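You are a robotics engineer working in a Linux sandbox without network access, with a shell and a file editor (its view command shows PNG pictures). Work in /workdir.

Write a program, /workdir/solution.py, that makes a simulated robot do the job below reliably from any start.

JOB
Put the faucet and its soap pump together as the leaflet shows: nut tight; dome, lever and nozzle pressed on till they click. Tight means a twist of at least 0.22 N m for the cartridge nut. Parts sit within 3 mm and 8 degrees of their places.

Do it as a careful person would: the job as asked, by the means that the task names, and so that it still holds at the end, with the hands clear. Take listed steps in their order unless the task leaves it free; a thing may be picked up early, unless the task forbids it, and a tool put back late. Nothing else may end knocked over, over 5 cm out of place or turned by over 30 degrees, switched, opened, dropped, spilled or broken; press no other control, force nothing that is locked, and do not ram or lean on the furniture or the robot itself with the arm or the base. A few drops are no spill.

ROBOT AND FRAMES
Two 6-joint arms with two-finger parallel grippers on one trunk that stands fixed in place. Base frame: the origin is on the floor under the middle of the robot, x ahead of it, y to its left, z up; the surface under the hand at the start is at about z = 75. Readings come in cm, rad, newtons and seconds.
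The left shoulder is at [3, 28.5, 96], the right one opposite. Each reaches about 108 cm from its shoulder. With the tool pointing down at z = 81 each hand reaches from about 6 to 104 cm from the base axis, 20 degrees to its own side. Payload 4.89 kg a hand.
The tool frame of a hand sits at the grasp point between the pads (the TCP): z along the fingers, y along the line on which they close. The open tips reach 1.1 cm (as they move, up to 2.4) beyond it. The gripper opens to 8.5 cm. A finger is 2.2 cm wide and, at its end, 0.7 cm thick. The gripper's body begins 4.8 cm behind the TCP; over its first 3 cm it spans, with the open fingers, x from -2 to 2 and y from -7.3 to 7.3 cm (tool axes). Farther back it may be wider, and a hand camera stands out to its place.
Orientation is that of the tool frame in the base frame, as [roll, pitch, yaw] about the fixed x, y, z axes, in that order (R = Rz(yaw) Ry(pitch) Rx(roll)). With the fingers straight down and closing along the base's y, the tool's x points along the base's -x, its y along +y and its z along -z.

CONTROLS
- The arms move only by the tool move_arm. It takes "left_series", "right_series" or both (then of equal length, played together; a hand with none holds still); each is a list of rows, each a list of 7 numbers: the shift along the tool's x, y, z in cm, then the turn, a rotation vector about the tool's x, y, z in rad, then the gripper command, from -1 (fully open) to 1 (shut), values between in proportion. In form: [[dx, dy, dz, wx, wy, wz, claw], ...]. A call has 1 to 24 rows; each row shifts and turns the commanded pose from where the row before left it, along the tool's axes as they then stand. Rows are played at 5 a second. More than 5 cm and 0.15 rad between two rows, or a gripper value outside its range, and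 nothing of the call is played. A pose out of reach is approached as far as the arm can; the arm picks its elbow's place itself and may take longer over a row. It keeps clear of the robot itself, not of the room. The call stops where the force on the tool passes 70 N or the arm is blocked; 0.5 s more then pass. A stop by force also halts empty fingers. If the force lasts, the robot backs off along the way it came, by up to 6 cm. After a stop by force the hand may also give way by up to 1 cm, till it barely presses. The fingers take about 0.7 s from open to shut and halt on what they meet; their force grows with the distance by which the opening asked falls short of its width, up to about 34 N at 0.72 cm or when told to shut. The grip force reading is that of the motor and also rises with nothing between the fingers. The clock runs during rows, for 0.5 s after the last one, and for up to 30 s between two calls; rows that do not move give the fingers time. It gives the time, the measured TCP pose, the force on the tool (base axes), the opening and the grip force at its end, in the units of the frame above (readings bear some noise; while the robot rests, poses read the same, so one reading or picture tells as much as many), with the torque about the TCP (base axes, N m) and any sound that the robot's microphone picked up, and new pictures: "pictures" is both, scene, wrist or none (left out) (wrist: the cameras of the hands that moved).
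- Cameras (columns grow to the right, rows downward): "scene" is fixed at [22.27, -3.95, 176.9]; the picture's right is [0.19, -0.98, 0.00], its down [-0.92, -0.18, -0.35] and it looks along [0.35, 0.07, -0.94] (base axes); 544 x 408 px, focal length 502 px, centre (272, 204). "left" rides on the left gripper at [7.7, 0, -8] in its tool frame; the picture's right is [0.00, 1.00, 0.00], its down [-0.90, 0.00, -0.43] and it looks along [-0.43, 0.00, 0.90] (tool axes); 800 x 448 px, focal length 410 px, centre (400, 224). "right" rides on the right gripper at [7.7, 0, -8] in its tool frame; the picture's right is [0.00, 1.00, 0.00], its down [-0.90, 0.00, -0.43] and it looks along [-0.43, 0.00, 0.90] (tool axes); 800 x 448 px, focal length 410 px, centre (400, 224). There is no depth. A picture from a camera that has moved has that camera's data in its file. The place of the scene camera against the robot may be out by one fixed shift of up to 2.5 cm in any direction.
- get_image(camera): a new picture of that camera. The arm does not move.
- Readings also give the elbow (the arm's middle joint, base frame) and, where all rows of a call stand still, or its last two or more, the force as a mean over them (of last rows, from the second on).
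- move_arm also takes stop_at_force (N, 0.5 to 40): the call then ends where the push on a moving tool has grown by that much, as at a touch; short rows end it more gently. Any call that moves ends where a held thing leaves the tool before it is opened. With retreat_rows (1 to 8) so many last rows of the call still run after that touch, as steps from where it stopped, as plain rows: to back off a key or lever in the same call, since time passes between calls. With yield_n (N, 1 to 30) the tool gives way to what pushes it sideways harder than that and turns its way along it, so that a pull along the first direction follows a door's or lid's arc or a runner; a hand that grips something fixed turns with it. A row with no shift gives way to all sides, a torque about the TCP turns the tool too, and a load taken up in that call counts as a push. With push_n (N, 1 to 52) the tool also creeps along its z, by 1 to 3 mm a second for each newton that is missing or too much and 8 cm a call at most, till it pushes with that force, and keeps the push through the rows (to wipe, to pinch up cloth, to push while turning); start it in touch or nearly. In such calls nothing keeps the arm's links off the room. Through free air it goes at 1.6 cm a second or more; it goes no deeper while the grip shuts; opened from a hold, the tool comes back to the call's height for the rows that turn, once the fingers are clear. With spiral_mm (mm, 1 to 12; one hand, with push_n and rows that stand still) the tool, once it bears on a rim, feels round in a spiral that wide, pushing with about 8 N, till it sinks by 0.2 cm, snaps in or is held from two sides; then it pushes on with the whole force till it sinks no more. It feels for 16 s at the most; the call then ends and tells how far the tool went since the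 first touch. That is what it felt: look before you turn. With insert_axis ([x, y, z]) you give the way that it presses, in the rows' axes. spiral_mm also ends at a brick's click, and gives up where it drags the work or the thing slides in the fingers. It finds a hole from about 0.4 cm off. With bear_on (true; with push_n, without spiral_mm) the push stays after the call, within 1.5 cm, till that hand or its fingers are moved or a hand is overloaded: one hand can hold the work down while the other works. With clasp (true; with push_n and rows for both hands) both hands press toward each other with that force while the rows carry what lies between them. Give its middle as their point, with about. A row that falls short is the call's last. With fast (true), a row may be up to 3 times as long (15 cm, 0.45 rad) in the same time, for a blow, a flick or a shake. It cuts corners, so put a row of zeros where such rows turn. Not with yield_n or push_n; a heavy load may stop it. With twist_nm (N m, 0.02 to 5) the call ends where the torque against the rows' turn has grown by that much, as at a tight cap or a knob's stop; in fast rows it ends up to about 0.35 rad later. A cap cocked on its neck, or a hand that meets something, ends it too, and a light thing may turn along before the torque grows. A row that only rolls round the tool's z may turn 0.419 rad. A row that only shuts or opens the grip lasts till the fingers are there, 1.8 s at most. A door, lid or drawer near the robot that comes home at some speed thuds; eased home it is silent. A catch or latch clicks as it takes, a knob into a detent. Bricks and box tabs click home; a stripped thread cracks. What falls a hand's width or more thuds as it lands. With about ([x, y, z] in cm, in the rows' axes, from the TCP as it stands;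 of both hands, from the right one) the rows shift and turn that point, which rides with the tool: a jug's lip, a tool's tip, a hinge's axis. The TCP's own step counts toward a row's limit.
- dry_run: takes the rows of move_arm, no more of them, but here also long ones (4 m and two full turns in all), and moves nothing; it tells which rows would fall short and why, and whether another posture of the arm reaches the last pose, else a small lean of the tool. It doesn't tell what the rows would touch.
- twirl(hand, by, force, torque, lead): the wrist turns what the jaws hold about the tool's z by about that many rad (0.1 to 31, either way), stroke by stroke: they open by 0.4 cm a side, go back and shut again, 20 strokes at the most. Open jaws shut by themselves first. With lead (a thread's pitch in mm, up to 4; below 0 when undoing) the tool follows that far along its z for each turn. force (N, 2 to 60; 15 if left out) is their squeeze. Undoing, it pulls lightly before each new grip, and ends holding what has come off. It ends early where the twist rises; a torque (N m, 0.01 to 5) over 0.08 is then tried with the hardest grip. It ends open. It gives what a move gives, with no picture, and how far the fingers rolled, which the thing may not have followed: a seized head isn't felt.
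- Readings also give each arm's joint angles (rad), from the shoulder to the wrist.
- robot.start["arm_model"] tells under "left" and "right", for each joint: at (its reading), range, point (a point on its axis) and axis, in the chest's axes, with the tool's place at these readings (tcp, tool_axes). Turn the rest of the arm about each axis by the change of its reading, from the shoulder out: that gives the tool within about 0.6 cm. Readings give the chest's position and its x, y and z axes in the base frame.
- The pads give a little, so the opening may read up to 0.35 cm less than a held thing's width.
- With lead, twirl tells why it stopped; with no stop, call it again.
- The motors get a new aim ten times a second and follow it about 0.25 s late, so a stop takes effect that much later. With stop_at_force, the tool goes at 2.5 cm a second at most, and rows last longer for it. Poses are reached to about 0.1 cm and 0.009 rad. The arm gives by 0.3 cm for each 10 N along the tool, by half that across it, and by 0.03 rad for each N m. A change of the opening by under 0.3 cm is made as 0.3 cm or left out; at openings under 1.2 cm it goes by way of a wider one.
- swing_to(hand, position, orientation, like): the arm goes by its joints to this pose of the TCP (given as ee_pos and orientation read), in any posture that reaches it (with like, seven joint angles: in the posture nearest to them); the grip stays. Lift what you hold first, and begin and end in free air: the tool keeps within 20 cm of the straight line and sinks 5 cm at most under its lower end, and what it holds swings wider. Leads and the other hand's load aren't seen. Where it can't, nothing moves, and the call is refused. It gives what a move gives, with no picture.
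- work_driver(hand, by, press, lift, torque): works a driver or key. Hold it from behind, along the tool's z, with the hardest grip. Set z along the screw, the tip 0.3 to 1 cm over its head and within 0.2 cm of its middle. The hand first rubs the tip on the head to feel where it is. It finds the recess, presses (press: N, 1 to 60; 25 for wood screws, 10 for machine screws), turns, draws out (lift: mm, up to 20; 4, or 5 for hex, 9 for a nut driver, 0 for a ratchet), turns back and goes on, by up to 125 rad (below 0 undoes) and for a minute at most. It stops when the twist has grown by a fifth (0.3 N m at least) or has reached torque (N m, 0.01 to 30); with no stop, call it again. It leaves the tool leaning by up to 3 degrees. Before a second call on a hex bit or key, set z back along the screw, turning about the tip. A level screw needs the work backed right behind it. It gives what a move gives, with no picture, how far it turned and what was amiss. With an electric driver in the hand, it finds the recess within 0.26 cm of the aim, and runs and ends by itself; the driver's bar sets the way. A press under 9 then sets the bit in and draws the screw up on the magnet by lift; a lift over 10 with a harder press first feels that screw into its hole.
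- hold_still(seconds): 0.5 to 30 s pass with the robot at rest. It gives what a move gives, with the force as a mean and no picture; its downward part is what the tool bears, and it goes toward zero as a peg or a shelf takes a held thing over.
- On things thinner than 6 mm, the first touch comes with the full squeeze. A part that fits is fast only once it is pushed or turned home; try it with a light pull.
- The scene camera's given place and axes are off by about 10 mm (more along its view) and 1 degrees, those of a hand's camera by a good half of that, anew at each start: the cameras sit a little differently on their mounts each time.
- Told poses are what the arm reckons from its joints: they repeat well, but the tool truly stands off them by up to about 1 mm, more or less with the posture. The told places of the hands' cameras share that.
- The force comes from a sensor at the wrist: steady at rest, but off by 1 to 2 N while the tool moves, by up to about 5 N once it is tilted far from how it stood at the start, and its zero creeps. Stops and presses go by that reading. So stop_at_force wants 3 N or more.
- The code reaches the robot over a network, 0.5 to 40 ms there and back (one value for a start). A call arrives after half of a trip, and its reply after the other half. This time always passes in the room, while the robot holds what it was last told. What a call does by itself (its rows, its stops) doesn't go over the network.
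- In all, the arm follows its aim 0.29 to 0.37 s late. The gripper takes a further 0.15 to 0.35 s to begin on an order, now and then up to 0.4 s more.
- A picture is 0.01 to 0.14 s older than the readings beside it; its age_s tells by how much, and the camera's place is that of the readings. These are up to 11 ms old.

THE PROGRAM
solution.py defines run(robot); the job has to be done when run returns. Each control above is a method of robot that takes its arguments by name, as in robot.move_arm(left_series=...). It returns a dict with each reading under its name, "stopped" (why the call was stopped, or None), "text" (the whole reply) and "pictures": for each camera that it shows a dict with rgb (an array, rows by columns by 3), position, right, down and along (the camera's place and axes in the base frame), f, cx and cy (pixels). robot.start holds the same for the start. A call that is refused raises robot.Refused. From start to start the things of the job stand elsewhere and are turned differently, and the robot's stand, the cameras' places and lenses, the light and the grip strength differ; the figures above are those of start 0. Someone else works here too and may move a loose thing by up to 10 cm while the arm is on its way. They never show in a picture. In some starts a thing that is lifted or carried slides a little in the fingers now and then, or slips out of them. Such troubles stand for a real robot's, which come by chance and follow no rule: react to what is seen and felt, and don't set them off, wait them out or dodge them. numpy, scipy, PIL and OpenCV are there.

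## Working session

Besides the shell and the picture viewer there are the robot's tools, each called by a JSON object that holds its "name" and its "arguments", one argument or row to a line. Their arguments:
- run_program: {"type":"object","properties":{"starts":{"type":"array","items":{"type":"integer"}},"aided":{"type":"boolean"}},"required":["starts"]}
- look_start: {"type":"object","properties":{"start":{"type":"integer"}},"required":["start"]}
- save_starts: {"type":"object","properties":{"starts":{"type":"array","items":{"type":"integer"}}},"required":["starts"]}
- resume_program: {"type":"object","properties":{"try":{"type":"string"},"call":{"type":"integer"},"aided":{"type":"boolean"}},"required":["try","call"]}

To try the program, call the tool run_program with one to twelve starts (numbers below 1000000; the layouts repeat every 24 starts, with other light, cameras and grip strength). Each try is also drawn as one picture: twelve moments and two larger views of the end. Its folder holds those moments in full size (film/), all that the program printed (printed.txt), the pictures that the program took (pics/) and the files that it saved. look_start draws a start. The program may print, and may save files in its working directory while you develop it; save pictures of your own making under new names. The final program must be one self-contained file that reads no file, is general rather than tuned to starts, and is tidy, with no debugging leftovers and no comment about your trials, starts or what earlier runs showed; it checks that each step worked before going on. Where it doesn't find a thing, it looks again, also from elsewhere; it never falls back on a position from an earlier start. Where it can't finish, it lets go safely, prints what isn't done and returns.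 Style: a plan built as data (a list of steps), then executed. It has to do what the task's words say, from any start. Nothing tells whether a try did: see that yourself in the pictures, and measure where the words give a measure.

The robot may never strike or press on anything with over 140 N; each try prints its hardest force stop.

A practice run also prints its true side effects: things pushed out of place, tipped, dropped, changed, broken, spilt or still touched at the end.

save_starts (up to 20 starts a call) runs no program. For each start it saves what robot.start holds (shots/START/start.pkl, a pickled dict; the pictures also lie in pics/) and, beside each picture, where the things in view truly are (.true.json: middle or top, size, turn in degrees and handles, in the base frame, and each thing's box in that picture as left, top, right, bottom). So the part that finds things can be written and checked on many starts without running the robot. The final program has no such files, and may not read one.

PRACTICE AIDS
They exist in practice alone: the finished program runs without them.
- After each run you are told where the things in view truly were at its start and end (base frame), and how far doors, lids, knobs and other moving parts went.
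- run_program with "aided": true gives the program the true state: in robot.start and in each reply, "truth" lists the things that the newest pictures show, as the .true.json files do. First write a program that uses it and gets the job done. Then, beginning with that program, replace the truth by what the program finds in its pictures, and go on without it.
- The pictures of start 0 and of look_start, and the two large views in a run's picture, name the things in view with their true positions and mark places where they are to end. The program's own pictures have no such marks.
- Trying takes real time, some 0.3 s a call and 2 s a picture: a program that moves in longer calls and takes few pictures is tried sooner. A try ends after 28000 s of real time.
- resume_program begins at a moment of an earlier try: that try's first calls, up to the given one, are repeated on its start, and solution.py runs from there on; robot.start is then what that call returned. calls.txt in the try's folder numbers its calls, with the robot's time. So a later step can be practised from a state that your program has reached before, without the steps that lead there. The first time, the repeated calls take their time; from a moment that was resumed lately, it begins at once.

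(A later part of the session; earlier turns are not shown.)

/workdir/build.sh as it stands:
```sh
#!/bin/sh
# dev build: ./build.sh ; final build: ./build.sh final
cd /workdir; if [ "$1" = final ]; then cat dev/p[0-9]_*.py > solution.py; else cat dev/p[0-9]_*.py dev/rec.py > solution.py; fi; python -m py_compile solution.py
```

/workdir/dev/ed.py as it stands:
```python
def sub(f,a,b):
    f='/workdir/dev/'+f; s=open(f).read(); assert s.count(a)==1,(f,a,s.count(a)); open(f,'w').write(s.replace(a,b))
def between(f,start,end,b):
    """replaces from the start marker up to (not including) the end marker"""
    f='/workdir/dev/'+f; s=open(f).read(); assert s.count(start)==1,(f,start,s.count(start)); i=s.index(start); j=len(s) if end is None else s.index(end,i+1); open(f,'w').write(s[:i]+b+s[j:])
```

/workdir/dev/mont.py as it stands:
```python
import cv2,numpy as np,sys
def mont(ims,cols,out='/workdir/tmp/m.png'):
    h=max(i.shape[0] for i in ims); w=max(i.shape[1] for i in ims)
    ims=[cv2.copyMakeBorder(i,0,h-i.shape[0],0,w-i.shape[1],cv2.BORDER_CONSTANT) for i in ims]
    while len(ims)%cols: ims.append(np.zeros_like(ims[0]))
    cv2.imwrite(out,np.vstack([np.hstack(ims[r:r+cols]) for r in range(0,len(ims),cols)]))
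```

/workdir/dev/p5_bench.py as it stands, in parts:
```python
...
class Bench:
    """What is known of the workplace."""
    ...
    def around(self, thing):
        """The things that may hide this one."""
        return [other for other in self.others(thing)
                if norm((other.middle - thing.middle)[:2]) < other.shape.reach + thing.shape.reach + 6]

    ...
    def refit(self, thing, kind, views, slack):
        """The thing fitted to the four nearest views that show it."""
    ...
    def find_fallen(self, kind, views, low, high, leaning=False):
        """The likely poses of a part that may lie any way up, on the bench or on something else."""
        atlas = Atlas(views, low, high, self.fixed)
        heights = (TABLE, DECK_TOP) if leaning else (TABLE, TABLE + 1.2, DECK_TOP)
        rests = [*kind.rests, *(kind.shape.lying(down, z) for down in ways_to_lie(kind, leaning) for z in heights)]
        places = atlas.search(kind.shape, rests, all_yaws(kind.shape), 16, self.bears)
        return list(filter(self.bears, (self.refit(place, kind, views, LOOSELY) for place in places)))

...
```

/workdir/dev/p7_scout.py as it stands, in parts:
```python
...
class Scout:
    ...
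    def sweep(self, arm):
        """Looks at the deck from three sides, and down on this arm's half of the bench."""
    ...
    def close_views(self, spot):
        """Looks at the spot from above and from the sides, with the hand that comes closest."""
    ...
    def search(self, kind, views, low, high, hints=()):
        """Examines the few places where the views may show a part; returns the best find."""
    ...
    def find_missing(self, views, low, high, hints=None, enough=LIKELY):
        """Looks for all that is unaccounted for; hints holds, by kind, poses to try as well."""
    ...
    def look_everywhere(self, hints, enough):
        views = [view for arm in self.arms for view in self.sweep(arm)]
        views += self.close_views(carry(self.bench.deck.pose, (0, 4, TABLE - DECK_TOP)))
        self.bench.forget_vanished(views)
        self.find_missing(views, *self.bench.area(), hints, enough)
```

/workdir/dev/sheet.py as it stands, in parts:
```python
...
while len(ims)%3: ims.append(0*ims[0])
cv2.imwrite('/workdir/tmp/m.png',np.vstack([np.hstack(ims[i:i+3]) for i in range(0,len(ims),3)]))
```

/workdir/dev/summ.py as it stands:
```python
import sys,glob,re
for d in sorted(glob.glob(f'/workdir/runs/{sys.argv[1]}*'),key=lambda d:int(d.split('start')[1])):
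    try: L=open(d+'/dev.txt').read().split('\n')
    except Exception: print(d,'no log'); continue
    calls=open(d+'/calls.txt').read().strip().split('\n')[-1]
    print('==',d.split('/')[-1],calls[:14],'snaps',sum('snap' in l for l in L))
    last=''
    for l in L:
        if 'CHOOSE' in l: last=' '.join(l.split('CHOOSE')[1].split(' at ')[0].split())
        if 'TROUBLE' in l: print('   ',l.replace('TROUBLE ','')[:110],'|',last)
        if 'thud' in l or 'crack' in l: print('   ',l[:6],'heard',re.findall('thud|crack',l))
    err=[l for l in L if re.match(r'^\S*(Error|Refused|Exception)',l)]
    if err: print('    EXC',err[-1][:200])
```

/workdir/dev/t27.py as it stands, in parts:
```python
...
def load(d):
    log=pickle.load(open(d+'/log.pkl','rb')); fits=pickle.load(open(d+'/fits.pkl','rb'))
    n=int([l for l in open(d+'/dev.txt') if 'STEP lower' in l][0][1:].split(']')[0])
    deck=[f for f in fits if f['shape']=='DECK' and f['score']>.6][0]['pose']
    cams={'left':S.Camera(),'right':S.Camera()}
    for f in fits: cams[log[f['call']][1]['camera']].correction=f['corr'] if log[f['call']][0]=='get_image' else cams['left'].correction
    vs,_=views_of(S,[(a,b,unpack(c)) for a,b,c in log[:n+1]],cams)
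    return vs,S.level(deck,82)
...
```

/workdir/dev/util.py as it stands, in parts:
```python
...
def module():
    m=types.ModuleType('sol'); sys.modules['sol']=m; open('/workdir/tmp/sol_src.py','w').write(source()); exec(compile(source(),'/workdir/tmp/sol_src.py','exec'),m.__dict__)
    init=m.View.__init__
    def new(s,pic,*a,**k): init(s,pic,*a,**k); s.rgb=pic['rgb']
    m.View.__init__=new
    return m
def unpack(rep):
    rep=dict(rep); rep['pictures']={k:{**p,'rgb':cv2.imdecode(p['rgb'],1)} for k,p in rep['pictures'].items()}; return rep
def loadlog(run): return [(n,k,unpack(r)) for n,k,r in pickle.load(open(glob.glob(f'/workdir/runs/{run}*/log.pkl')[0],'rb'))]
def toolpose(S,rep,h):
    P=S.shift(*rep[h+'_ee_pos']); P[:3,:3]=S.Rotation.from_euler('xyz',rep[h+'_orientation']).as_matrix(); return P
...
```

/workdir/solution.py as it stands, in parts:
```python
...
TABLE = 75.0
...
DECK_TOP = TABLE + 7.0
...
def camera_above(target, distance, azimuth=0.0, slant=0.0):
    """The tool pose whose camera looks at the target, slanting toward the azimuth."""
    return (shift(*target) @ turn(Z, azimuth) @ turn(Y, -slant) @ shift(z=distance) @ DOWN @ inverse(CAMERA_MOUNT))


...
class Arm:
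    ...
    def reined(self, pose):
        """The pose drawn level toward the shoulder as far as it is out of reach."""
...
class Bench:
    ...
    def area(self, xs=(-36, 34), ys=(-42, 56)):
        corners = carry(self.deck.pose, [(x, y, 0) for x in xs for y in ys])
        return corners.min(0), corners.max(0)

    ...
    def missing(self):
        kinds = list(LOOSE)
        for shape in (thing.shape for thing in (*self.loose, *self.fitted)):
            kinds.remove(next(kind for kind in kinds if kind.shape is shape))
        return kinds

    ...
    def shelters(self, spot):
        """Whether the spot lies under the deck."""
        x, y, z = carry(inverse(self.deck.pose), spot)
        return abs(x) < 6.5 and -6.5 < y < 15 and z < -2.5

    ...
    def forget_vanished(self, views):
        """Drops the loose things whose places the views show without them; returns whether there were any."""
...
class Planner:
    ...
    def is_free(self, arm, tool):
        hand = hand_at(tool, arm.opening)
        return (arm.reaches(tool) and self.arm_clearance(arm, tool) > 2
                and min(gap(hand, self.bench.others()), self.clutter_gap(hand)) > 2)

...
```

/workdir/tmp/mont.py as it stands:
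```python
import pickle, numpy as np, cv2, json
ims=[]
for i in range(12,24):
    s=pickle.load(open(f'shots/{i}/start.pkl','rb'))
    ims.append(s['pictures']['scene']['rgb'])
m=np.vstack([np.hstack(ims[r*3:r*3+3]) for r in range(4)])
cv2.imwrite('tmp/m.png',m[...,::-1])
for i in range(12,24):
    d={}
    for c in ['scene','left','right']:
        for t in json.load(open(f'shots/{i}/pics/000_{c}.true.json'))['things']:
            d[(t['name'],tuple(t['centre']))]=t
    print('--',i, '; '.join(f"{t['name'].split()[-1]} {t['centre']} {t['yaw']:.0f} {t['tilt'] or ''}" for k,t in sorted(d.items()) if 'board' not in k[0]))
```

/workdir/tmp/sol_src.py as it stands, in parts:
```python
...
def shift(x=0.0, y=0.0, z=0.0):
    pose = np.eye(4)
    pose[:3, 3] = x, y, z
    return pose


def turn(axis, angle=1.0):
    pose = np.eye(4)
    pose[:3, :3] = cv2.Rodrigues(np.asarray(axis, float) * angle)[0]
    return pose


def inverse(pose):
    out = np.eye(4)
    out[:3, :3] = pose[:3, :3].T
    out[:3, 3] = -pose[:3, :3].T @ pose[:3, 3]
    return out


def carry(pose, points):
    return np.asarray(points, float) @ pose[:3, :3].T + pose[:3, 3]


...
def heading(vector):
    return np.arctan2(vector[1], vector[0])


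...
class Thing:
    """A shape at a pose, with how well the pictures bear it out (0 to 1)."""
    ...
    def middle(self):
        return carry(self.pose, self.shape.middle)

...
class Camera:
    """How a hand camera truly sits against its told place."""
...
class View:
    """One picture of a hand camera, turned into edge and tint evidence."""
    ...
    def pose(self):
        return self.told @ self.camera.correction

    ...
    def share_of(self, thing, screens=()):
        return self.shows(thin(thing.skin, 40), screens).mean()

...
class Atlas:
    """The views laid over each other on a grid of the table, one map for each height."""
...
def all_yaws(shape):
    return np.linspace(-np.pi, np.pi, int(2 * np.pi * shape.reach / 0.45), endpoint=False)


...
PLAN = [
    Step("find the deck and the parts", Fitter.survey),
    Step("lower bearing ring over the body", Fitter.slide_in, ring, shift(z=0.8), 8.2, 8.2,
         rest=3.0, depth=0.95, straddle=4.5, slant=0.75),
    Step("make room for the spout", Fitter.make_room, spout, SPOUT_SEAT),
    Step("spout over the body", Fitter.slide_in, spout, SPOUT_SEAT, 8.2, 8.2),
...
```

{"name": "run_program", "arguments": {
  "starts": [1,5,18,6,13,14],
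  "aided": true
}}

```text
start 1: the program ran to its end; ended at 1053 s after 358 calls; force stops 0; side effects: none; picture: runs/042_start1/film.png
truly, at the start (base frame, cm): bearing ring middle [37.7, -14.4, 75.4], turned 147.0 degrees; bearing ring middle [38.0, -36.0, 75.4], turned -5.0 degrees; swivel spout middle [43.7, 23.7, 78.6], turned -86.0 degrees; faucet cartridge middle [63.9, -9.7, 78.2], turned 45.0 degrees; soap pump middle [70.1, 8.2, 77.9], turned -24.0 degrees; cartridge nut middle [45.0, 1.4, 75.9], turned 40.0 degrees; dome cover middle [51.1, -19.8, 76.3], turned -112.0 degrees; faucet lever middle [72.5, -29.1, 76.9], turned -142.0 degrees; pump nozzle middle [47.8, 33.2, 76.2], turned 12.0 degrees; spout rest middle [56.0, 20.5, 77.5], turned -90.0 degrees; pump block middle [62.0, 30.5, 76.0], turned -90.0 degrees; faucet leaflet middle [82.9, 0.0, 88.3], turned -90.0 degrees; kick board clip middle [58.8, -40.5, 75.7], turned -90.0 degrees; oak kick board middle [53.0, -49.9, 80.4], turned -180.0 degrees; kick board clip middle [45.8, -40.5, 75.7], turned -90.0 degrees
truly, at the end (base frame, cm): bearing ring middle [56.5, 3.5, 88.7], turned 177.0 degrees; bearing ring middle [56.5, 3.5, 83.2], turned 22.0 degrees; swivel spout middle [49.1, 3.4, 87.6], turned -89.0 degrees; soap pump middle [56.4, -7.5, 83.1], turned -33.0 degrees; dome cover middle [56.5, 3.5, 90.4], turned -82.0 degrees; faucet lever middle [53.4, 3.4, 94.0], turned -89.0 degrees; pump nozzle middle [54.2, -7.5, 85.8], turned -90.0 degrees; oak kick board middle [53.0, -49.9, 80.4], turned -180.0 degrees; board rest middle [53.0, -49.2, 76.3], turned 180.0 degrees; kick board clip middle [45.8, -40.5, 75.7], turned -90.0 degrees; kick board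 clip middle [58.8, -40.5, 75.7], turned -90.0 degrees; pump block middle [62.0, 30.5, 76.0], turned -90.0 degrees; cabinet floor panel middle [53.0, -70.5, 76.9], turned -90.0 degrees; spout rest middle [56.0, 20.5, 77.5], turned -90.0 degrees
hidden cartridge nut at 2.5 7 short 0.0
The faucet and its soap pump are assembled.

start 5: the program ran to its end; ended at 1354 s after 459 calls; force stops 0; side effects: none; picture: runs/042_start5/film.png
truly, at the start (base frame, cm): bearing ring middle [50.7, -3.9, 75.4], turned -140.0 degrees; bearing ring middle [42.3, 11.9, 75.4], turned 104.0 degrees; swivel spout middle [73.1, 10.9, 77.9], turned -174.0 degrees; faucet cartridge middle [52.2, 5.4, 78.2], turned 1.0 degrees; soap pump middle [48.0, 37.4, 77.9], turned -179.0 degrees; cartridge nut middle [86.9, -32.2, 75.9], turned 74.0 degrees; dome cover middle [52.0, -19.3, 76.3], turned 168.0 degrees; faucet lever middle [65.2, -19.3, 76.9], turned -86.0 degrees; pump nozzle middle [49.0, 16.1, 76.2], turned 169.0 degrees; kick board clip middle [63.8, -35.5, 75.7], turned -90.0 degrees; kick board clip middle [50.8, -35.5, 75.7], turned -90.0 degrees; oak kick board middle [58.0, -44.9, 80.4], turned -180.0 degrees; spout rest middle [61.0, 25.5, 77.5], turned -90.0 degrees; board rest middle [58.0, -44.2, 76.3], turned 180.0 degrees; pump block middle [67.0, 35.5, 76.0], turned -90.0 degrees; faucet leaflet middle [89.2, 7.8, 88.3], turned -88.0 degrees
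truly, at the end (base frame, cm): bearing ring middle [61.5, 8.5, 83.2], turned 102.0 degrees; swivel spout middle [54.1, 8.8, 87.6], turned -92.0 degrees; soap pump middle [61.5, -2.6, 83.1], turned 151.0 degrees; dome cover middle [61.5, 8.5, 90.4], turned -161.0 degrees; faucet lever middle [58.3, 8.5, 94.0], turned -90.0 degrees; pump nozzle middle [58.4, 2.3, 76.2], turned 114.0 degrees; oak kick board middle [58.0, -44.9, 80.4], turned -180.0 degrees; board rest middle [58.0, -44.2, 76.3], turned 180.0 degrees; kick board clip middle [50.8, -35.5, 75.7], turned -90.0 degrees; kick board clip middle [63.8, -35.5, 75.7], turned -90.0 degrees; pump block middle [67.0, 35.5, 76.0], turned -90.0 degrees; cabinet floor panel middle [58.0, -65.5, 76.9], turned -90.0 degrees; spout rest middle [61.0, 25.5, 77.5], turned -90.0 degrees
hidden nozzle at 3 6 short 0.0
Stopped because the nozzle was not found. Not done: nozzle pressed on; nozzle facing front; spout facing front.

start 18: the program ran to its end; ended at 1334 s after 441 calls; force stops 0; side effects: none; picture: runs/042_start18/film.png
truly, at the start (base frame, cm): bearing ring middle [56.0, -22.9, 75.4], turned -123.0 degrees; bearing ring middle [70.1, -21.4, 75.4], turned -172.0 degrees; swivel spout middle [64.4, 12.9, 80.4], turned -98.0 degrees; faucet cartridge middle [77.7, -43.4, 78.2], turned 54.0 degrees; soap pump middle [56.4, -5.1, 77.9], turned -139.0 degrees; cartridge nut middle [47.5, -7.0, 75.9], turned 41.0 degrees; dome cover middle [81.2, -31.6, 76.3], turned -166.0 degrees; faucet lever middle [69.8, -31.1, 76.9], turned 112.0 degrees; pump nozzle middle [49.0, 5.9, 76.2], turned 139.0 degrees; spout rest middle [66.8, 15.0, 77.5], turned -83.0 degrees; oak kick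 board middle [63.0, -54.9, 80.4], turned -180.0 degrees; kick board clip middle [55.8, -45.5, 75.7], turned -90.0 degrees; pump block middle [72.0, 25.5, 76.0], turned -90.0 degrees; kick board clip middle [68.8, -45.5, 75.7], turned -90.0 degrees; board rest middle [63.0, -54.2, 76.3], turned -180.0 degrees
truly, at the end (base frame, cm): bearing ring middle [66.5, -1.5, 83.2], turned -132.0 degrees; bearing ring middle [66.5, -1.5, 88.7], turned -178.0 degrees; swivel spout middle [59.1, -1.5, 87.6], turned -90.0 degrees; faucet cartridge middle [66.2, -1.5, 90.2], turned -89.0 degrees; soap pump middle [77.4, -9.6, 77.9], turned -139.0 degrees; dome cover middle [66.5, -1.5, 90.4], turned -144.0 degrees; faucet lever middle [63.5, -7.9, 76.9], turned 120.0 degrees; pump nozzle middle [49.0, 5.9, 76.2], turned 139.0 degrees; oak kick board middle [63.0, -54.9, 80.4], turned -180.0 degrees; kick board clip middle [55.8, -45.5, 75.7], turned -90.0 degrees; board rest middle [63.0, -54.2, 76.3], turned -180.0 degrees; kick board clip middle [68.8, -45.5, 75.7], turned -90.0 degrees
hidden lever at 3 6.5 short 0.0
Stopped because the lever was not found. Not done: lever pressed on; soap pump into its flange; nozzle pressed on; nozzle facing front; spout facing front.

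start 6: the program ran to its end; ended at 1569 s after 553 calls; force stops 0; side effects: none; picture: runs/042_start6/film.png
truly, at the start (base frame, cm): bearing ring middle [65.8, -22.8, 75.4], turned 99.0 degrees; bearing ring middle [80.7, -17.3, 75.4], turned 159.0 degrees; swivel spout middle [70.0, 21.0, 80.4], turned -86.0 degrees; faucet cartridge middle [56.8, 10.6, 78.2], turned -34.0 degrees; soap pump middle [65.3, 12.2, 77.9], turned 142.0 degrees; cartridge nut middle [56.8, -10.8, 75.9], turned 0.0 degrees; dome cover middle [85.1, -38.3, 76.3], turned -117.0 degrees; faucet lever middle [80.6, -26.5, 76.9], turned -105.0 degrees; pump nozzle middle [81.0, -2.7, 76.2], turned -173.0 degrees; spout rest middle [70.3, 21.0, 77.5], turned -86.0 degrees; kick board clip middle [60.8, -40.5, 75.7], turned -90.0 degrees; oak kick board middle [68.0, -49.9, 80.4], turned -180.0 degrees; pump block middle [77.0, 30.5, 76.0], turned -90.0 degrees
truly, at the end (base frame, cm): bearing ring middle [71.5, 3.5, 83.2], turned 116.0 degrees; bearing ring middle [71.5, 3.5, 88.7], turned -75.0 degrees; swivel spout middle [64.1, 3.4, 87.7], turned -89.0 degrees; soap pump middle [71.5, -7.5, 83.1], turned 142.0 degrees; dome cover middle [71.5, 3.5, 90.4], turned -65.0 degrees; faucet lever middle [68.4, 3.5, 94.0], turned -91.0 degrees; pump nozzle middle [69.2, -7.5, 85.8], turned -90.0 degrees; oak kick board middle [68.0, -49.9, 80.4], turned -180.0 degrees; kick board clip middle [60.8, -40.5, 75.7], turned -90.0 degrees; board rest middle [68.0, -49.2, 76.3], turned 180.0 degrees; kick board clip middle [73.8, -40.5, 75.7], turned -90.0 degrees
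hidden dome at 3.5 7 short 0.0
The faucet and its soap pump are assembled.

start 13: the program ran to its end; ended at 1293 s after 483 calls; force stops 0; side effects: none; picture: runs/042_start13/film.png
truly, at the start (base frame, cm): bearing ring middle [51.1, -0.3, 75.4], turned -73.0 degrees; bearing ring middle [53.8, -10.9, 75.4], turned -71.0 degrees; swivel spout middle [59.3, 18.3, 78.3], turned 111.0 degrees; faucet cartridge middle [55.6, -29.7, 78.2], turned -24.0 degrees; soap pump middle [86.9, 28.7, 77.9], turned -70.0 degrees; cartridge nut middle [98.5, -28.5, 75.9], turned -43.0 degrees; dome cover middle [59.9, -19.1, 76.3], turned -171.0 degrees; faucet lever middle [72.2, -32.7, 76.9], turned -112.0 degrees; pump nozzle middle [59.0, 7.6, 76.2], turned -119.0 degrees; kick board clip middle [60.8, -40.5, 75.7], turned -90.0 degrees; spout rest middle [64.9, 19.4, 77.5], turned -103.0 degrees; pump block middle [77.0, 30.5, 76.0], turned -90.0 degrees; kick board clip middle [73.8, -40.5, 75.7], turned -90.0 degrees
truly, at the end (base frame, cm): bearing ring middle [71.5, 3.5, 83.2], turned 0.0 degrees; bearing ring middle [71.4, 3.5, 88.7], turned -16.0 degrees; swivel spout middle [64.1, 3.4, 87.6], turned -90.0 degrees; soap pump middle [71.5, -7.5, 83.1], turned -79.0 degrees; dome cover middle [71.5, 3.5, 90.4], turned -140.0 degrees; faucet lever middle [68.3, 3.5, 94.0], turned -90.0 degrees; pump nozzle middle [69.3, -7.5, 85.8], turned -89.0 degrees; oak kick board middle [68.0, -49.9, 80.4], turned -180.0 degrees; kick board clip middle [60.8, -40.5, 75.7], turned -90.0 degrees; board rest middle [68.0, -49.2, 76.3], turned 180.0 degrees; kick board clip middle [73.8, -40.5, 75.7], turned -90.0 degrees
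hidden bearing ring at 4.3 4 short 0.0
The faucet and its soap pump are assembled.

start 14: the program ran to its end; ended at 1662 s after 535 calls; force stops 0; side effects: none; picture: runs/042_start14/film.png
truly, at the start (base frame, cm): bearing ring middle [51.7, -10.8, 75.4], turned -7.0 degrees; bearing ring middle [71.6, -24.2, 75.4], turned 165.0 degrees; swivel spout middle [51.2, 6.1, 77.9], turned 21.0 degrees; faucet cartridge middle [64.0, -18.5, 78.2], turned 55.0 degrees; soap pump middle [75.7, 16.0, 77.9], turned 47.0 degrees; cartridge nut middle [83.8, -31.2, 75.9], turned -33.0 degrees; dome cover middle [54.0, -22.2, 76.3], turned 147.0 degrees; faucet lever middle [76.5, -12.1, 76.9], turned -121.0 degrees; pump nozzle middle [56.1, 37.5, 76.2], turned 73.0 degrees; pump block middle [72.0, 35.5, 76.0], turned -90.0 degrees; spout rest middle [66.0, 25.5, 77.5], turned -90.0 degrees; kick board clip middle [55.8, -35.5, 75.7], turned -90.0 degrees; oak kick board middle [63.0, -44.9, 80.4], turned -180.0 degrees
truly, at the end (base frame, cm): bearing ring middle [66.5, 8.5, 88.7], turned -16.0 degrees; bearing ring middle [66.5, 8.5, 83.2], turned -167.0 degrees; swivel spout middle [59.1, 8.5, 87.6], turned -90.0 degrees; soap pump middle [66.5, -2.5, 83.1], turned 34.0 degrees; dome cover middle [66.5, 8.5, 90.4], turned 178.0 degrees; faucet lever middle [63.4, 8.5, 94.0], turned -90.0 degrees; pump nozzle middle [64.2, -2.4, 85.8], turned -94.0 degrees; oak kick board middle [63.0, -44.9, 80.4], turned -180.0 degrees; kick board clip middle [55.8, -35.5, 75.7], turned -90.0 degrees; board rest middle [63.0, -44.2, 76.3], turned 180.0 degrees; kick board clip middle [68.8, -35.5, 75.7], turned -90.0 degrees; cabinet floor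 panel middle [63.0, -65.5, 76.9], turned -90.0 degrees; pump block middle [72.0, 35.5, 76.0], turned -90.0 degrees; spout rest middle [66.0, 25.5, 77.5], turned -90.0 degrees
hidden bearing ring at 2.5 8 short 0.7
The faucet and its soap pump are assembled.
```

```bash
cd /workdir; n=$(ls runs | tail -1 | cut -c1-3); python3 dev/summ.py $n
```

```text
== 042_start1 358 1052.6 s m snaps 3
    [99] the cartridge nut is not where it was | cartridge nut right cost 3.9
== 042_start5 459 1354.5 s m snaps 2
    [123] the bearing ring or something near it lies differently than it seemed | bearing ring left cost 2.8
    [458] the nozzle was not found | soap pump left cost 2.4
== 042_start6 553 1568.6 s m snaps 3
    [144] the part slipped out of the fingers | bearing ring right cost 3.3
    [240] the dome is not where it was | dome right cost 3.4
    [455] the part slipped out of the fingers | nozzle right cost 5.6
== 042_start13 483 1293.2 s m snaps 3
    [78] the part slipped out of the fingers | bearing ring left cost 2.6
    [196] the bearing ring is not where it was | bearing ring right cost 3.4
== 042_start14 535 1661.5 s m snaps 3
    [53] the spout is no longer between the fingers | spout left cost 9.0
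    [132] the spout is no longer between the fingers | spout left cost 9.1
    [262] the bearing ring is not where it was | bearing ring left cost 3.3
    [331] the fingers missed the bearing ring | bearing ring left cost 24.7
    [395] the part slipped out of the fingers | cartridge nut right cost 3.3
== 042_start18 441 1334.5 s m snaps 1
    [125] the bearing ring is no longer between the fingers | bearing ring right cost 3.1
    [214] the cartridge or something near it lies differently than it seemed | cartridge right cost 3.7
    [439] the lever was not found | dome right cost 3.2
```

```bash
cd /workdir && for s in 5 18; do echo == $s; grep -E "STEP|TROUBLE|EXAMINE|HIDDEN" runs/042_start$s/dev.txt | cut -c1-130 | grep -v "STEP \(up\|low\|spout\|cart\|make\|dome\)"; done; cd dev; python3 - <<'E'
from util import *
ims=[]
for s,step in ((5,'nozzle pressed'),(18,'lever pressed')):
    L=open(f'/workdir/runs/042_start{s}/dev.txt').read().split('\n')
    a=[int(l[1:l.index(']')]) for l in L if 'STEP '+step in l][0]; b=[int(l[1:l.index(']')]) for l in L if 'EXAMINE' in l and int(l[1:l.index(']')])>a][0]
    log=pickle.load(open(f'/workdir/runs/042_start{s}/log.pkl','rb'))
    idx=[i for i in range(a,b+1) if log[i][2]['pictures']]; print(s,idx)
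    for i in idx[14:20]:
        p=list(log[i][2]['pictures'].values())[0]; im=cv2.imdecode(p['rgb'],1)[::-1,::-1,::-1]
        im=cv2.resize((255*(im/255.)**0.65).astype(np.uint8),(480,269),interpolation=cv2.INTER_AREA); cv2.putText(im,f'{s}:{i}',(5,22),0,.7,(0,255,255),2); ims.append(im)
cv2.imwrite('/workdir/tmp/m.png',np.vstack([np.hstack(ims[i:i+3]) for i in range(0,12,3)]))
E
```

```text
== 5
[0] STEP survey and hide 0
[65] EXAMINE cartridge at [ 78.54 -23.63  78.24] -> 0.66 [ 78.5  -23.62  78.21] lean 0.0 cpu 15
[87] EXAMINE bearing ring at [ 72.43 -11.48  75.34] -> 0.8 [ 72.43 -11.49  75.42] lean 0.0 cpu 1
[109] EXAMINE nozzle at [49.52  2.46 76.18] -> 0.55 [49.75  2.21 76.14] lean 0.0 cpu 13
[120] HIDDEN nozzle 3 6 0.0
[123] TROUBLE the bearing ring or something near it lies differently than it seemed
[134] EXAMINE nozzle at [57.07  8.36 85.36] -> 0.27 [59.55  6.39 83.11] lean 93.0 cpu 10
[141] EXAMINE nozzle at [59.93 -1.16 85.4 ] -> 0.26 [59.58  3.62 82.81] lean 3.0 cpu 12
[148] EXAMINE nozzle at [58.78  3.93 83.1 ] -> 0.25 [61.66 -0.79 85.27] lean 66.0 cpu 16
[279] STEP lever pressed on 0
[298] STEP soap pump into its flange 0
[317] STEP nozzle pressed on 0
[372] EXAMINE nozzle at [ 81.13 -46.04  78.21] -> 0.36 [ 80.55 -48.87  76.33] lean 82.0 cpu 16
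[381] EXAMINE nozzle at [58.87  7.04 83.3 ] -> 0.3 [57.24  7.53 85.54] lean 85.0 cpu 16
[388] EXAMINE nozzle at [59.33 -1.81 85.82] -> 0.23 [59.63 -1.06 85.88] lean 0.0 cpu 17
[442] EXAMINE nozzle at [ 81.12 -46.03  78.18] -> 0.35 [ 81.24 -45.64  78.02] lean 88.0 cpu 10
[451] EXAMINE nozzle at [58.92  6.96 83.2 ] -> 0.28 [60.6  11.02 83.33] lean 177.0 cpu 15
[458] EXAMINE nozzle at [59.55 -3.8  85.84] -> 0.23 [59.54 -3.68 85.83] lean 0.0 cpu 15
[458] TROUBLE the nozzle was not found
== 18
[0] STEP survey and hide 0
[65] EXAMINE cartridge nut at [ 56.47 -36.47  75.81] -> 0.84 [ 56.44 -36.4   75.85] lean 0.0 cpu 1
[86] EXAMINE soap pump at [77.48 -9.51 77.88] -> 0.66 [77.47 -9.58 77.89] lean 0.0 cpu 5
[108] EXAMINE lever at [54.53 -7.92 76.92] -> 0.55 [54.56 -7.98 76.94] lean 0.0 cpu 17
[119] HIDDEN lever 3 6.5 0.0
[125] TROUBLE the bearing ring is no longer between the fingers
[135] EXAMINE bearing ring at [ 52.01 -19.27  75.36] -> 0.79 [ 52.06 -19.25  75.4 ] lean 0.0 cpu 3
[142] EXAMINE lever at [ 66.36 -16.11  83.4 ] -> 0.27 [ 66.08 -11.5   86.99] lean 98.0 cpu 14
[149] EXAMINE lever at [65.41 -9.7  83.5 ] -> 0.24 [ 65.85 -10.44  86.33] lean 108.0 cpu 18
[156] EXAMINE lever at [ 76.19 -31.46  81.03] -> 0.19 [ 80.89 -32.96  79.82] lean 55.0 cpu 21
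[214] TROUBLE the cartridge or something near it lies differently than it seemed
[225] EXAMINE lever at [ 86.85 -54.87  76.3 ] -> 0.25 [ 89.52 -55.35  75.98] lean 171.0 cpu 12
[232] EXAMINE lever at [ 91.33 -55.89  76.38] -> 0.26 [ 87.34 -57.87  78.1 ] lean 79.0 cpu 15
[239] EXAMINE lever at [ 96.56 -58.88  76.33] -> 0.31 [ 98.48 -59.11  78.27] lean 105.0 cpu 16
[306] STEP lever pressed on 0
[357] EXAMINE lever at [82.6  12.98 76.25] -> 0.36 [82.61 12.17 76.1 ] lean 99.0 cpu 14
[364] EXAMINE lever at [ 82.95 -18.02  76.17] -> 0.29 [ 83.03 -14.43  76.05] lean 96.0 cpu 16
[373] EXAMINE lever at [82.43  8.63 76.28] -> 0.33 [82.62 11.88 76.02] lean 98.0 cpu 16
[425] EXAMINE lever at [82.72 -4.88 76.12] -> 0.32 [84.27 -9.26 79.51] lean 83.0 cpu 14
[432] EXAMINE lever at [82.44  8.63 76.29] -> 0.34 [82.36  3.32 76.29] lean 103.0 cpu 14
[439] EXAMINE lever at [ 82.91 -18.13  76.19] -> 0.33 [ 84.26 -16.76  79.87] lean 88.0 cpu 14
[439] TROUBLE the lever was not found
5 [317, 321, 323, 325, 328, 330, 332, 334, 338, 340, 342, 344, 346, 348, 350, 353, 356, 358, 361, 363, 365, 368, 370, 372]
18 [306, 308, 310, 312, 315, 317, 319, 321, 325, 327, 329, 331, 333, 335, 337, 340, 342, 344, 347, 349, 351, 353, 355, 357]
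```

View /workdir/tmp/m.png

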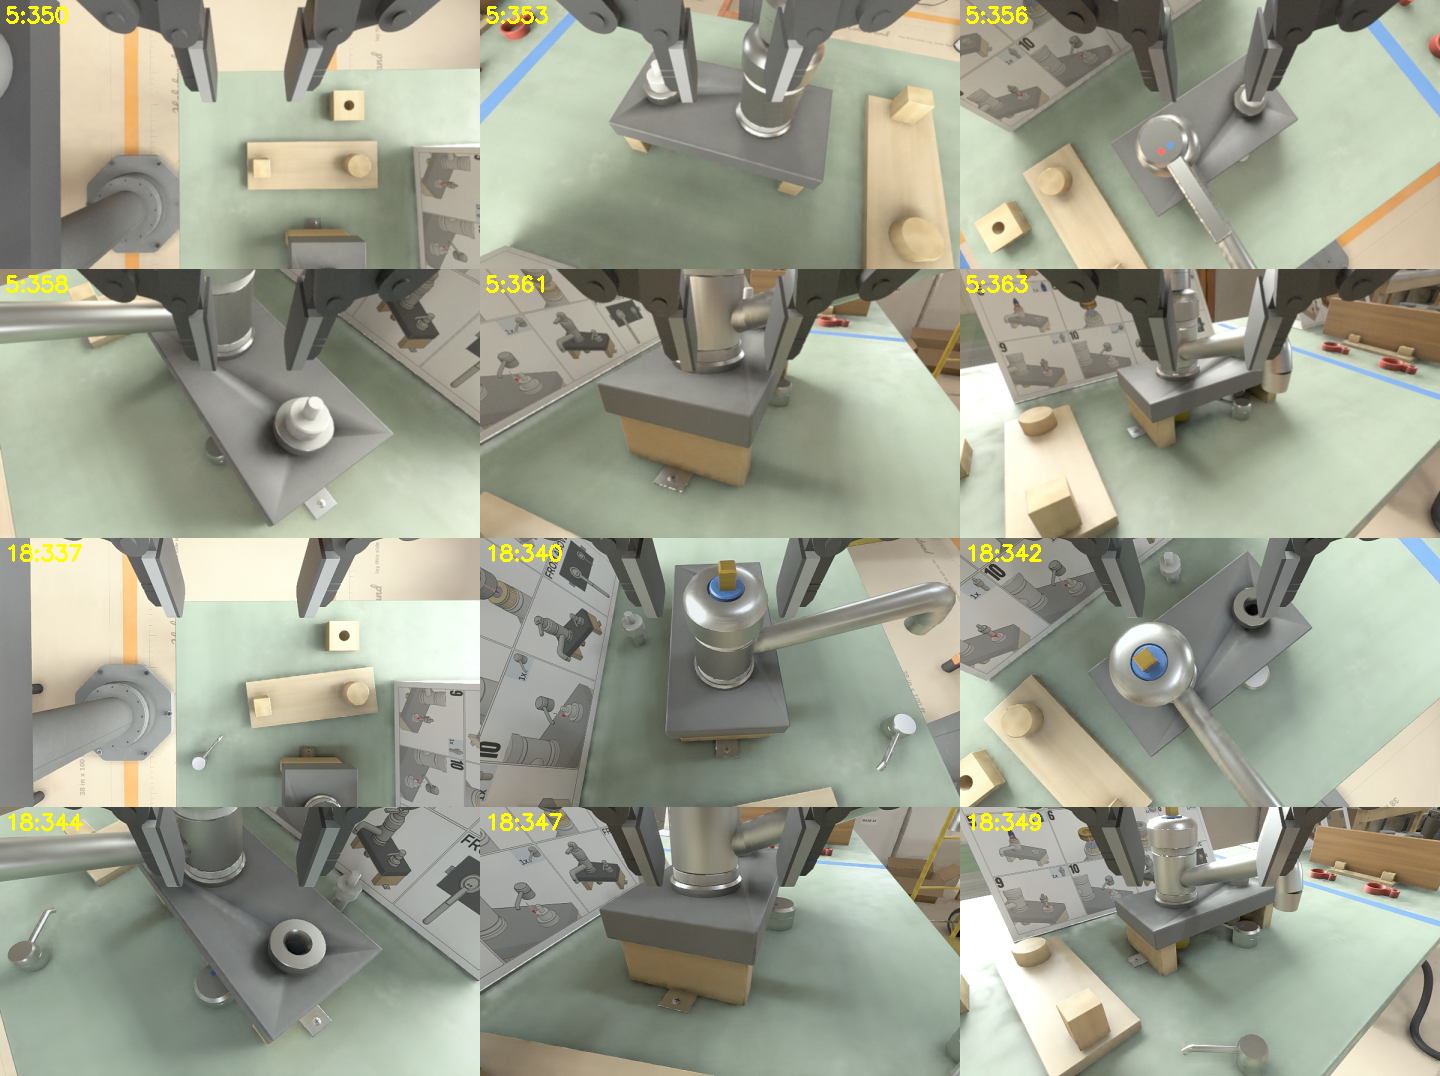

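```bash
cd /workdir/dev && cat > t35.py <<'E'
from util import *
S=module()
s=int(sys.argv[1])
kind,dk,truth,idx,fitted={5:(S.nozzle,(61.5,8.5),(58.4,2.3,114),range(351,369),9),18:(S.lever,(66.5,-1.5),(63.5,-7.9,120),range(338,352),6)}[s]
log=pickle.load(open(f'/workdir/runs/042_start{s}/log.pkl','rb')); fits=pickle.load(open(f'/workdir/runs/042_start{s}/fits.pkl','rb'))
cams={}
for f in fits:
    h=list(log[f['call']][2]['pictures'])[0]; cams[h]=S.Camera(f['corr'])
deck=S.shift(*dk,82)@S.turn(S.Z,np.pi); b=S.Bench(S.Thing(S.DECK,deck)); b.outline=(np.array([-35,-30]),np.array([30,60]))
b.fitted=[S.Thing(st.kind.shape,deck@st.seat) for st in S.PLAN[1:fitted+1+(s==18)] if st.mouth]
vs=[]
for i in idx:
    if log[i][2]['pictures']:
        r=unpack(log[i][2]); h=list(r['pictures'])[0]; last=log[i-1][2]; v=S.View(r['pictures'][h],cams[h],toolpose(S,last,h),last[h+'_grip_width']); v.call=i; vs.append(v)
t=S.Thing(kind.shape,S.shift(*truth[:2],75)@S.turn(S.Z,np.radians(truth[2]-90))@S.shift(*-kind.shape.middle[:2]))
print([(v.call,round(v.share_of(t,b.around(t)),2),S.carry(S.inverse(deck),v.eye).round()) for v in vs])
r=b.refit(t,kind,vs,kind.slack); print('true',t.middle,'refit',r.score,r.middle)
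spot=S.carry(deck,(0,4,-7))
for name,low,high in (('box',spot-(7,9,0),spot+(7,9,0)),):
    t0=time.time(); found=sorted(b.find_fallen(kind,vs,low,high),key=lambda t:-t.score)
    print(name,[(round(f.score,2),f.middle.round(1)) for f in found[:5]],time.time()-t0)
    atlas=S.Atlas(vs,low,high,b.fixed); pl=atlas.search(kind.shape,kind.rests,S.all_yaws(kind.shape),8,b.bears)
    print(' standing',[(round(p.score,2),round(b.refit(p,kind,vs,kind.slack).score,2),p.middle.round(1),round(np.degrees(S.heading(p.pose[:3,0])))) for p in pl])
E
python3 t35.py 5 & python3 t35.py 18; wait
```

```text
[(353, np.float64(0.0), array([-15.,  -0.,  21.])), (356, np.float64(0.2), array([ 3.,  1., 31.])), (358, np.float64(0.32), array([ 8., 15., 17.])), (361, np.float64(0.4), array([  8., -17.,   8.])), (363, np.float64(0.78), array([ 26., -14.,  13.])), (365, np.float64(0.88), array([26., 10., 10.])), (368, np.float64(0.0), array([-21.,  41.,  21.]))]
true [58.4  2.3 76.2] refit 0.32128432276107755 [58.38  2.43 76.14]
box [(np.float64(0.36), array([58.3,  0.4, 75.9])), (np.float64(0.28), array([60.4, -2.1, 85.4])), (np.float64(0.26), array([60.5, -0.9, 85.3])), (np.float64(0.22), array([57.4, 11.9, 85.4])), (np.float64(0.22), array([57.3, 12.6, 85.2]))] 7.578758478164673
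 standing [(np.float32(0.27), np.float64(0.34), array([58.4,  2.4, 76.2]), 25), (np.float32(0.2), np.float64(0.24), array([57.8, -0.3, 76.2]), -53), (np.float32(0.19), np.float64(0.22), array([56.6, -0.6, 76.2]), -81), (np.float32(0.16), np.float64(0.12), array([60.8,  1.2, 76.2]), -11), (np.float32(0.15), 0.0, array([61.1, -1.2, 76.2]), -25), (np.float32(0.15), np.float64(0.07), array([61.7,  6. , 76.2]), 11), (np.float32(0.14), np.float64(0.06), array([60.8,  9.3, 76.2]), -18), (np.float32(0.14), 0.0, array([64.7,  9. , 76.2]), 67)]
[(340, np.float64(0.08), array([ -1., -12.,  21.])), (342, np.float64(0.3), array([ 4.,  1., 25.])), (344, np.float64(0.35), array([ 8., 15., 17.])), (347, np.float64(0.35), array([  7., -19.,   7.])), (349, np.float64(0.7), array([ 26., -16.,  13.])), (351, np.float64(0.72), array([33.,  2., 13.]))]
true [63.5  -7.9  76.95] refit 0.5455336078870954 [63.34 -7.72 76.93]
box [(np.float64(0.55), array([63.3, -7.7, 76.9])), (np.float64(0.55), array([63.3, -7.7, 76.9])), (np.float64(0.27), array([61.8, -4.4, 83.6])), (np.float64(0.25), array([61.9, -6.8, 83.4])), (np.float64(0.25), array([61.9, -5. , 83.4]))] 12.632188558578491
 standing [(np.float32(0.34), np.float64(0.54), array([63.4, -7.9, 76.9]), 29), (np.float32(0.3), np.float64(0.48), array([ 63.7, -10. ,  76.9]), -15), (np.float32(0.14), np.float64(0.11), array([65.8, -1.9, 76.9]), 63), (np.float32(0.14), np.float64(0.11), array([67.6, -3.1, 76.9]), 39), (np.float32(0.14), np.float64(0.11), array([ 73.3, -10.3,  76.9]), 0), (np.float32(0.14), 0.0, array([70.9, -4.9, 76.9]), 97), (np.float32(0.14), 0.0, array([ 70.9, -11.2,  76.9]), -97), (np.float32(0.14), 0.0, array([69.7, -5.2, 76.9]), 122)]
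```

```bash
cd /workdir/dev && python3 - <<'E'
from ed import *
between('p7_scout.py','    def close_views(self, spot):','        options = {arm: viewpoints','''    def close_views(self, spot):
        """Looks at the spot from above and from the sides, with the hand that comes closest."""
        def viewpoints(arm):
            ahead, across_deck, found = spot - arm.base, self.bench.deck.pose[:3, 0], []
            sights = [(ahead, -1.6, 0.5), (ahead, 0, 0.1), (ahead, 1.6, 0.5)]
            if self.bench.shelters(spot):
                sights += [(across_deck * (across_deck @ ahead), side, 1.0) for side in (-0.45, 0, 0.45)]
            for way, side, slant in sights:
                poses = (arm.reined(camera_above(spot, distance, heading(way) + share * side, slant))
                         for distance in (27, 32, 38) for share in (1, 0.6, 1.4))
                found += itertools.islice((pose for pose in poses if self.planner.is_free(arm, pose)), 1)
            return found

''')
between('p7_scout.py','    def look_everywhere(',None,'''    def look_everywhere(self, hints, enough):
        """Searches the whole bench, and then under the deck."""
        views = [view for arm in self.arms for view in self.sweep(arm)]
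        self.bench.forget_vanished(views)
        self.find_missing(views, *self.bench.area(), hints, enough)
        if self.bench.missing():
            under = carry(self.bench.deck.pose, (0, 4, TABLE - DECK_TOP))
            self.find_missing(self.close_views(under), under - 9, under + 9, enough=enough)
''')
E
cd .. && ./build.sh && cat dev/x_hide.py >> solution.py && tail -c 900 dev/p7_scout.py
```

```text
near the spot."""
        views = [self.look_down(self.arm_for(spot), spot + offset) for offset in (-9 * X, 9 * X)]
        for known in self.bench.fitted_as(spout):
            seen = self.bench.swivelled(known, views)
            if seen.score > LIKELY:
                self.bench.update(known, seen)
        self.bench.forget_vanished(views)
        self.find_missing(views, spot - 20, spot + 20, hints)

    def look_everywhere(self, hints, enough):
        """Searches the whole bench, and then under the deck."""
        views = [view for arm in self.arms for view in self.sweep(arm)]
        self.bench.forget_vanished(views)
        self.find_missing(views, *self.bench.area(), hints, enough)
        if self.bench.missing():
            under = carry(self.bench.deck.pose, (0, 4, TABLE - DECK_TOP))
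            self.find_missing(self.close_views(under), under - 9, under + 9, enough=enough)
```

{"name": "run_program", "arguments": {
  "starts": [5,18,11,21],
  "aided": true
}}

```text
start 5: the program ran to its end; ended at 1479 s after 505 calls; force stops 0; side effects: none; picture: runs/043_start5/film.png
truly, at the start (base frame, cm): bearing ring middle [50.7, -3.9, 75.4], turned -140.0 degrees; bearing ring middle [42.3, 11.9, 75.4], turned 104.0 degrees; swivel spout middle [73.1, 10.9, 77.9], turned -174.0 degrees; faucet cartridge middle [52.2, 5.4, 78.2], turned 1.0 degrees; soap pump middle [48.0, 37.4, 77.9], turned -179.0 degrees; cartridge nut middle [86.9, -32.2, 75.9], turned 74.0 degrees; dome cover middle [52.0, -19.3, 76.3], turned 168.0 degrees; faucet lever middle [65.2, -19.3, 76.9], turned -86.0 degrees; pump nozzle middle [49.0, 16.1, 76.2], turned 169.0 degrees; kick board clip middle [63.8, -35.5, 75.7], turned -90.0 degrees; kick board clip middle [50.8, -35.5, 75.7], turned -90.0 degrees; oak kick board middle [58.0, -44.9, 80.4], turned -180.0 degrees; spout rest middle [61.0, 25.5, 77.5], turned -90.0 degrees; board rest middle [58.0, -44.2, 76.3], turned 180.0 degrees; pump block middle [67.0, 35.5, 76.0], turned -90.0 degrees; faucet leaflet middle [89.2, 7.8, 88.3], turned -88.0 degrees
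truly, at the end (base frame, cm): bearing ring middle [61.5, 8.5, 88.7], turned -109.0 degrees; bearing ring middle [61.5, 8.6, 83.2], turned 104.0 degrees; swivel spout middle [54.1, 8.5, 87.6], turned -90.0 degrees; soap pump middle [61.5, -2.5, 83.1], turned 150.0 degrees; dome cover middle [61.5, 8.5, 90.4], turned -161.0 degrees; faucet lever middle [58.4, 8.5, 94.0], turned -90.0 degrees; pump nozzle middle [58.6, 2.2, 76.2], turned 114.0 degrees; oak kick board middle [58.0, -44.9, 80.4], turned -180.0 degrees; board rest middle [58.0, -44.2, 76.3], turned 180.0 degrees; kick board clip middle [50.8, -35.5, 75.7], turned -90.0 degrees; kick board clip middle [63.8, -35.5, 75.7], turned -90.0 degrees; pump block middle [67.0, 35.5, 76.0], turned -90.0 degrees; cabinet floor panel middle [58.0, -65.5, 76.9], turned -90.0 degrees; spout rest middle [61.0, 25.5, 77.5], turned -90.0 degrees
hidden nozzle at 3 6 short 0.0
Stopped because the nozzle was not found. Not done: nozzle pressed on; nozzle facing front; spout facing front.

start 18: the program ran to its end; ended at 1520 s after 538 calls; force stops 0; side effects: none; picture: runs/043_start18/film.png
truly, at the start (base frame, cm): bearing ring middle [56.0, -22.9, 75.4], turned -123.0 degrees; bearing ring middle [70.1, -21.4, 75.4], turned -172.0 degrees; swivel spout middle [64.4, 12.9, 80.4], turned -98.0 degrees; faucet cartridge middle [77.7, -43.4, 78.2], turned 54.0 degrees; soap pump middle [56.4, -5.1, 77.9], turned -139.0 degrees; cartridge nut middle [47.5, -7.0, 75.9], turned 41.0 degrees; dome cover middle [81.2, -31.6, 76.3], turned -166.0 degrees; faucet lever middle [69.8, -31.1, 76.9], turned 112.0 degrees; pump nozzle middle [49.0, 5.9, 76.2], turned 139.0 degrees; spout rest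 middle [66.8, 15.0, 77.5], turned -83.0 degrees; oak kick board middle [63.0, -54.9, 80.4], turned -180.0 degrees; kick board clip middle [55.8, -45.5, 75.7], turned -90.0 degrees; pump block middle [72.0, 25.5, 76.0], turned -90.0 degrees; kick board clip middle [68.8, -45.5, 75.7], turned -90.0 degrees; board rest middle [63.0, -54.2, 76.3], turned -180.0 degrees
truly, at the end (base frame, cm): swivel spout middle [59.1, -1.6, 87.6], turned -90.0 degrees; dome cover middle [66.5, -1.5, 90.4], turned -135.0 degrees; faucet lever middle [63.4, -1.5, 94.0], turned -90.0 degrees; pump nozzle middle [64.3, -12.4, 85.8], turned -93.0 degrees; oak kick board middle [63.0, -54.9, 80.4], turned -180.0 degrees; kick board clip middle [55.8, -45.5, 75.7], turned -90.0 degrees; board rest middle [63.0, -54.2, 76.3], turned -180.0 degrees; kick board clip middle [68.8, -45.5, 75.7], turned -90.0 degrees
hidden lever at 3 6.5 short 0.0
The faucet and its soap pump are assembled.

start 11: the program ran to its end; ended at 2250 s after 768 calls; force stops 0; side effects: plinth leaflet was pushed out of place; picture: runs/043_start11/film.png
truly, at the start (base frame, cm): bearing ring middle [44.2, 4.3, 75.4], turned -88.0 degrees; bearing ring middle [49.3, -18.0, 75.4], turned 45.0 degrees; swivel spout middle [52.0, 21.1, 78.6], turned 91.0 degrees; faucet cartridge middle [36.8, -16.2, 78.2], turned -58.0 degrees; soap pump middle [68.3, 34.4, 77.9], turned 40.0 degrees; cartridge nut middle [64.0, -17.1, 75.9], turned 115.0 degrees; dome cover middle [59.6, -26.9, 76.3], turned -148.0 degrees; faucet lever middle [46.6, -4.8, 76.9], turned 104.0 degrees; pump nozzle middle [41.8, 29.1, 76.2], turned -168.0 degrees; pump block middle [62.0, 30.5, 76.0], turned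 -90.0 degrees; spout rest middle [47.2, 18.7, 77.5], turned -95.0 degrees; faucet leaflet middle [83.3, 1.7, 88.3], turned -92.0 degrees
truly, at the end (base frame, cm): bearing ring middle [56.4, 3.5, 88.7], turned -104.0 degrees; bearing ring middle [56.5, 3.5, 83.2], turned 76.0 degrees; swivel spout middle [49.1, 3.6, 87.6], turned -91.0 degrees; soap pump middle [56.5, -7.5, 83.1], turned 10.0 degrees; dome cover middle [56.5, 3.5, 90.4], turned -119.0 degrees; faucet lever middle [53.4, 3.5, 94.0], turned -90.0 degrees; pump nozzle middle [53.6, -2.4, 76.2], turned 122.0 degrees; oak kick board middle [53.0, -49.9, 80.4], turned -180.0 degrees; board rest middle [53.0, -49.2, 76.3], turned 180.0 degrees; kick board clip middle [45.8, -40.5, 75.7], turned -90.0 degrees; kick board clip middle [58.8, -40.5, 75.7], turned -90.0 degrees; pump block middle [62.0, 30.5, 76.0], turned -90.0 degrees; cabinet floor panel middle [53.0, -70.5, 76.9], turned -90.0 degrees; spout rest middle [47.2, 18.7, 77.5], turned -95.0 degrees
hidden nozzle at 3 6 short 0.0
Stopped because the nozzle was not found. Not done: nozzle pressed on; nozzle facing front; spout facing front.

start 21: the program ran to its end; ended at 1527 s after 496 calls; force stops 0; side effects: none; picture: runs/043_start21/film.png
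truly, at the start (base frame, cm): bearing ring middle [54.6, -19.2, 75.4], turned -40.0 degrees; bearing ring middle [58.3, -40.7, 75.4], turned -121.0 degrees; swivel spout middle [68.3, 7.1, 78.3], turned -118.0 degrees; faucet cartridge middle [55.8, -7.6, 78.2], turned 99.0 degrees; soap pump middle [62.7, 23.3, 77.9], turned 111.0 degrees; cartridge nut middle [65.4, -30.1, 75.9], turned 41.0 degrees; dome cover middle [75.1, -28.2, 76.3], turned -59.0 degrees; faucet lever middle [92.6, -38.0, 76.9], turned -155.0 degrees; pump nozzle middle [48.5, -0.5, 76.2], turned -6.0 degrees; kick board clip middle [68.8, -50.5, 75.7], turned -90.0 degrees; oak kick board middle [63.0, -59.9, 80.4], turned -180.0 degrees; kick board clip middle [55.8, -50.5, 75.7], turned -90.0 degrees; board rest middle [63.0, -59.2, 76.3], turned 180.0 degrees; spout rest middle [67.3, 10.0, 77.5], turned -89.0 degrees; pump block middle [72.0, 20.5, 76.0], turned -90.0 degrees
truly, at the end (base frame, cm): bearing ring middle [66.5, -6.5, 88.7], turned -46.0 degrees; bearing ring middle [66.5, -6.5, 83.2], turned -91.0 degrees; swivel spout middle [59.1, -6.5, 87.6], turned -90.0 degrees; faucet cartridge middle [66.3, -6.5, 90.2], turned -91.0 degrees; soap pump middle [62.7, 23.3, 77.9], turned 111.0 degrees; dome cover middle [66.5, -6.5, 90.4], turned -29.0 degrees; faucet lever middle [62.6, -13.0, 76.9], turned -119.0 degrees; pump nozzle middle [48.5, -0.5, 76.2], turned -6.0 degrees; oak kick board middle [63.0, -59.9, 80.4], turned -180.0 degrees; kick board clip middle [55.8, -50.5, 75.7], turned -90.0 degrees; board rest middle [63.0, -59.2, 76.3], turned 180.0 degrees; kick board clip middle [68.8, -50.5, 75.7], turned -90.0 degrees
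hidden lever at 3 6.5 short 0.9
Stopped because the lever was not found. Not done: lever pressed on; soap pump into its flange; nozzle pressed on; nozzle facing front; spout facing front.
```

```bash
cd /workdir; n=$(ls runs | tail -1 | cut -c1-3); python3 dev/summ.py $n
```

```text
== 043_start5 505 1478.8 s m snaps 2
    [123] the bearing ring or something near it lies differently than it seemed | bearing ring left cost 2.8
    [503] the nozzle was not found | soap pump left cost 2.4
== 043_start11 768 2249.6 s m snaps 2
    [56] the part slipped out of the fingers | bearing ring left cost 4.3
    [195] the spout or something near it lies differently than it seemed | spout left cost 4.2
    [271] the part slipped out of the fingers | cartridge right cost 2.4
    [564] the nozzle is not where it was | nozzle right cost 13.7
    [767] the nozzle was not found | nozzle right cost 13.7
== 043_start18 538 1519.7 s m snaps 3
    [74] the part slipped out of the fingers | soap pump right cost 5.6
    [267] the part slipped out of the fingers | cartridge nut right cost 2.7
== 043_start21 496 1526.6 s m snaps 1
    [185] the part slipped out of the fingers | cartridge right cost 3.8
    [237] the cartridge nut is no longer between the fingers | cartridge nut right cost 2.8
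    [494] the lever was not found | dome right cost 3.1
```

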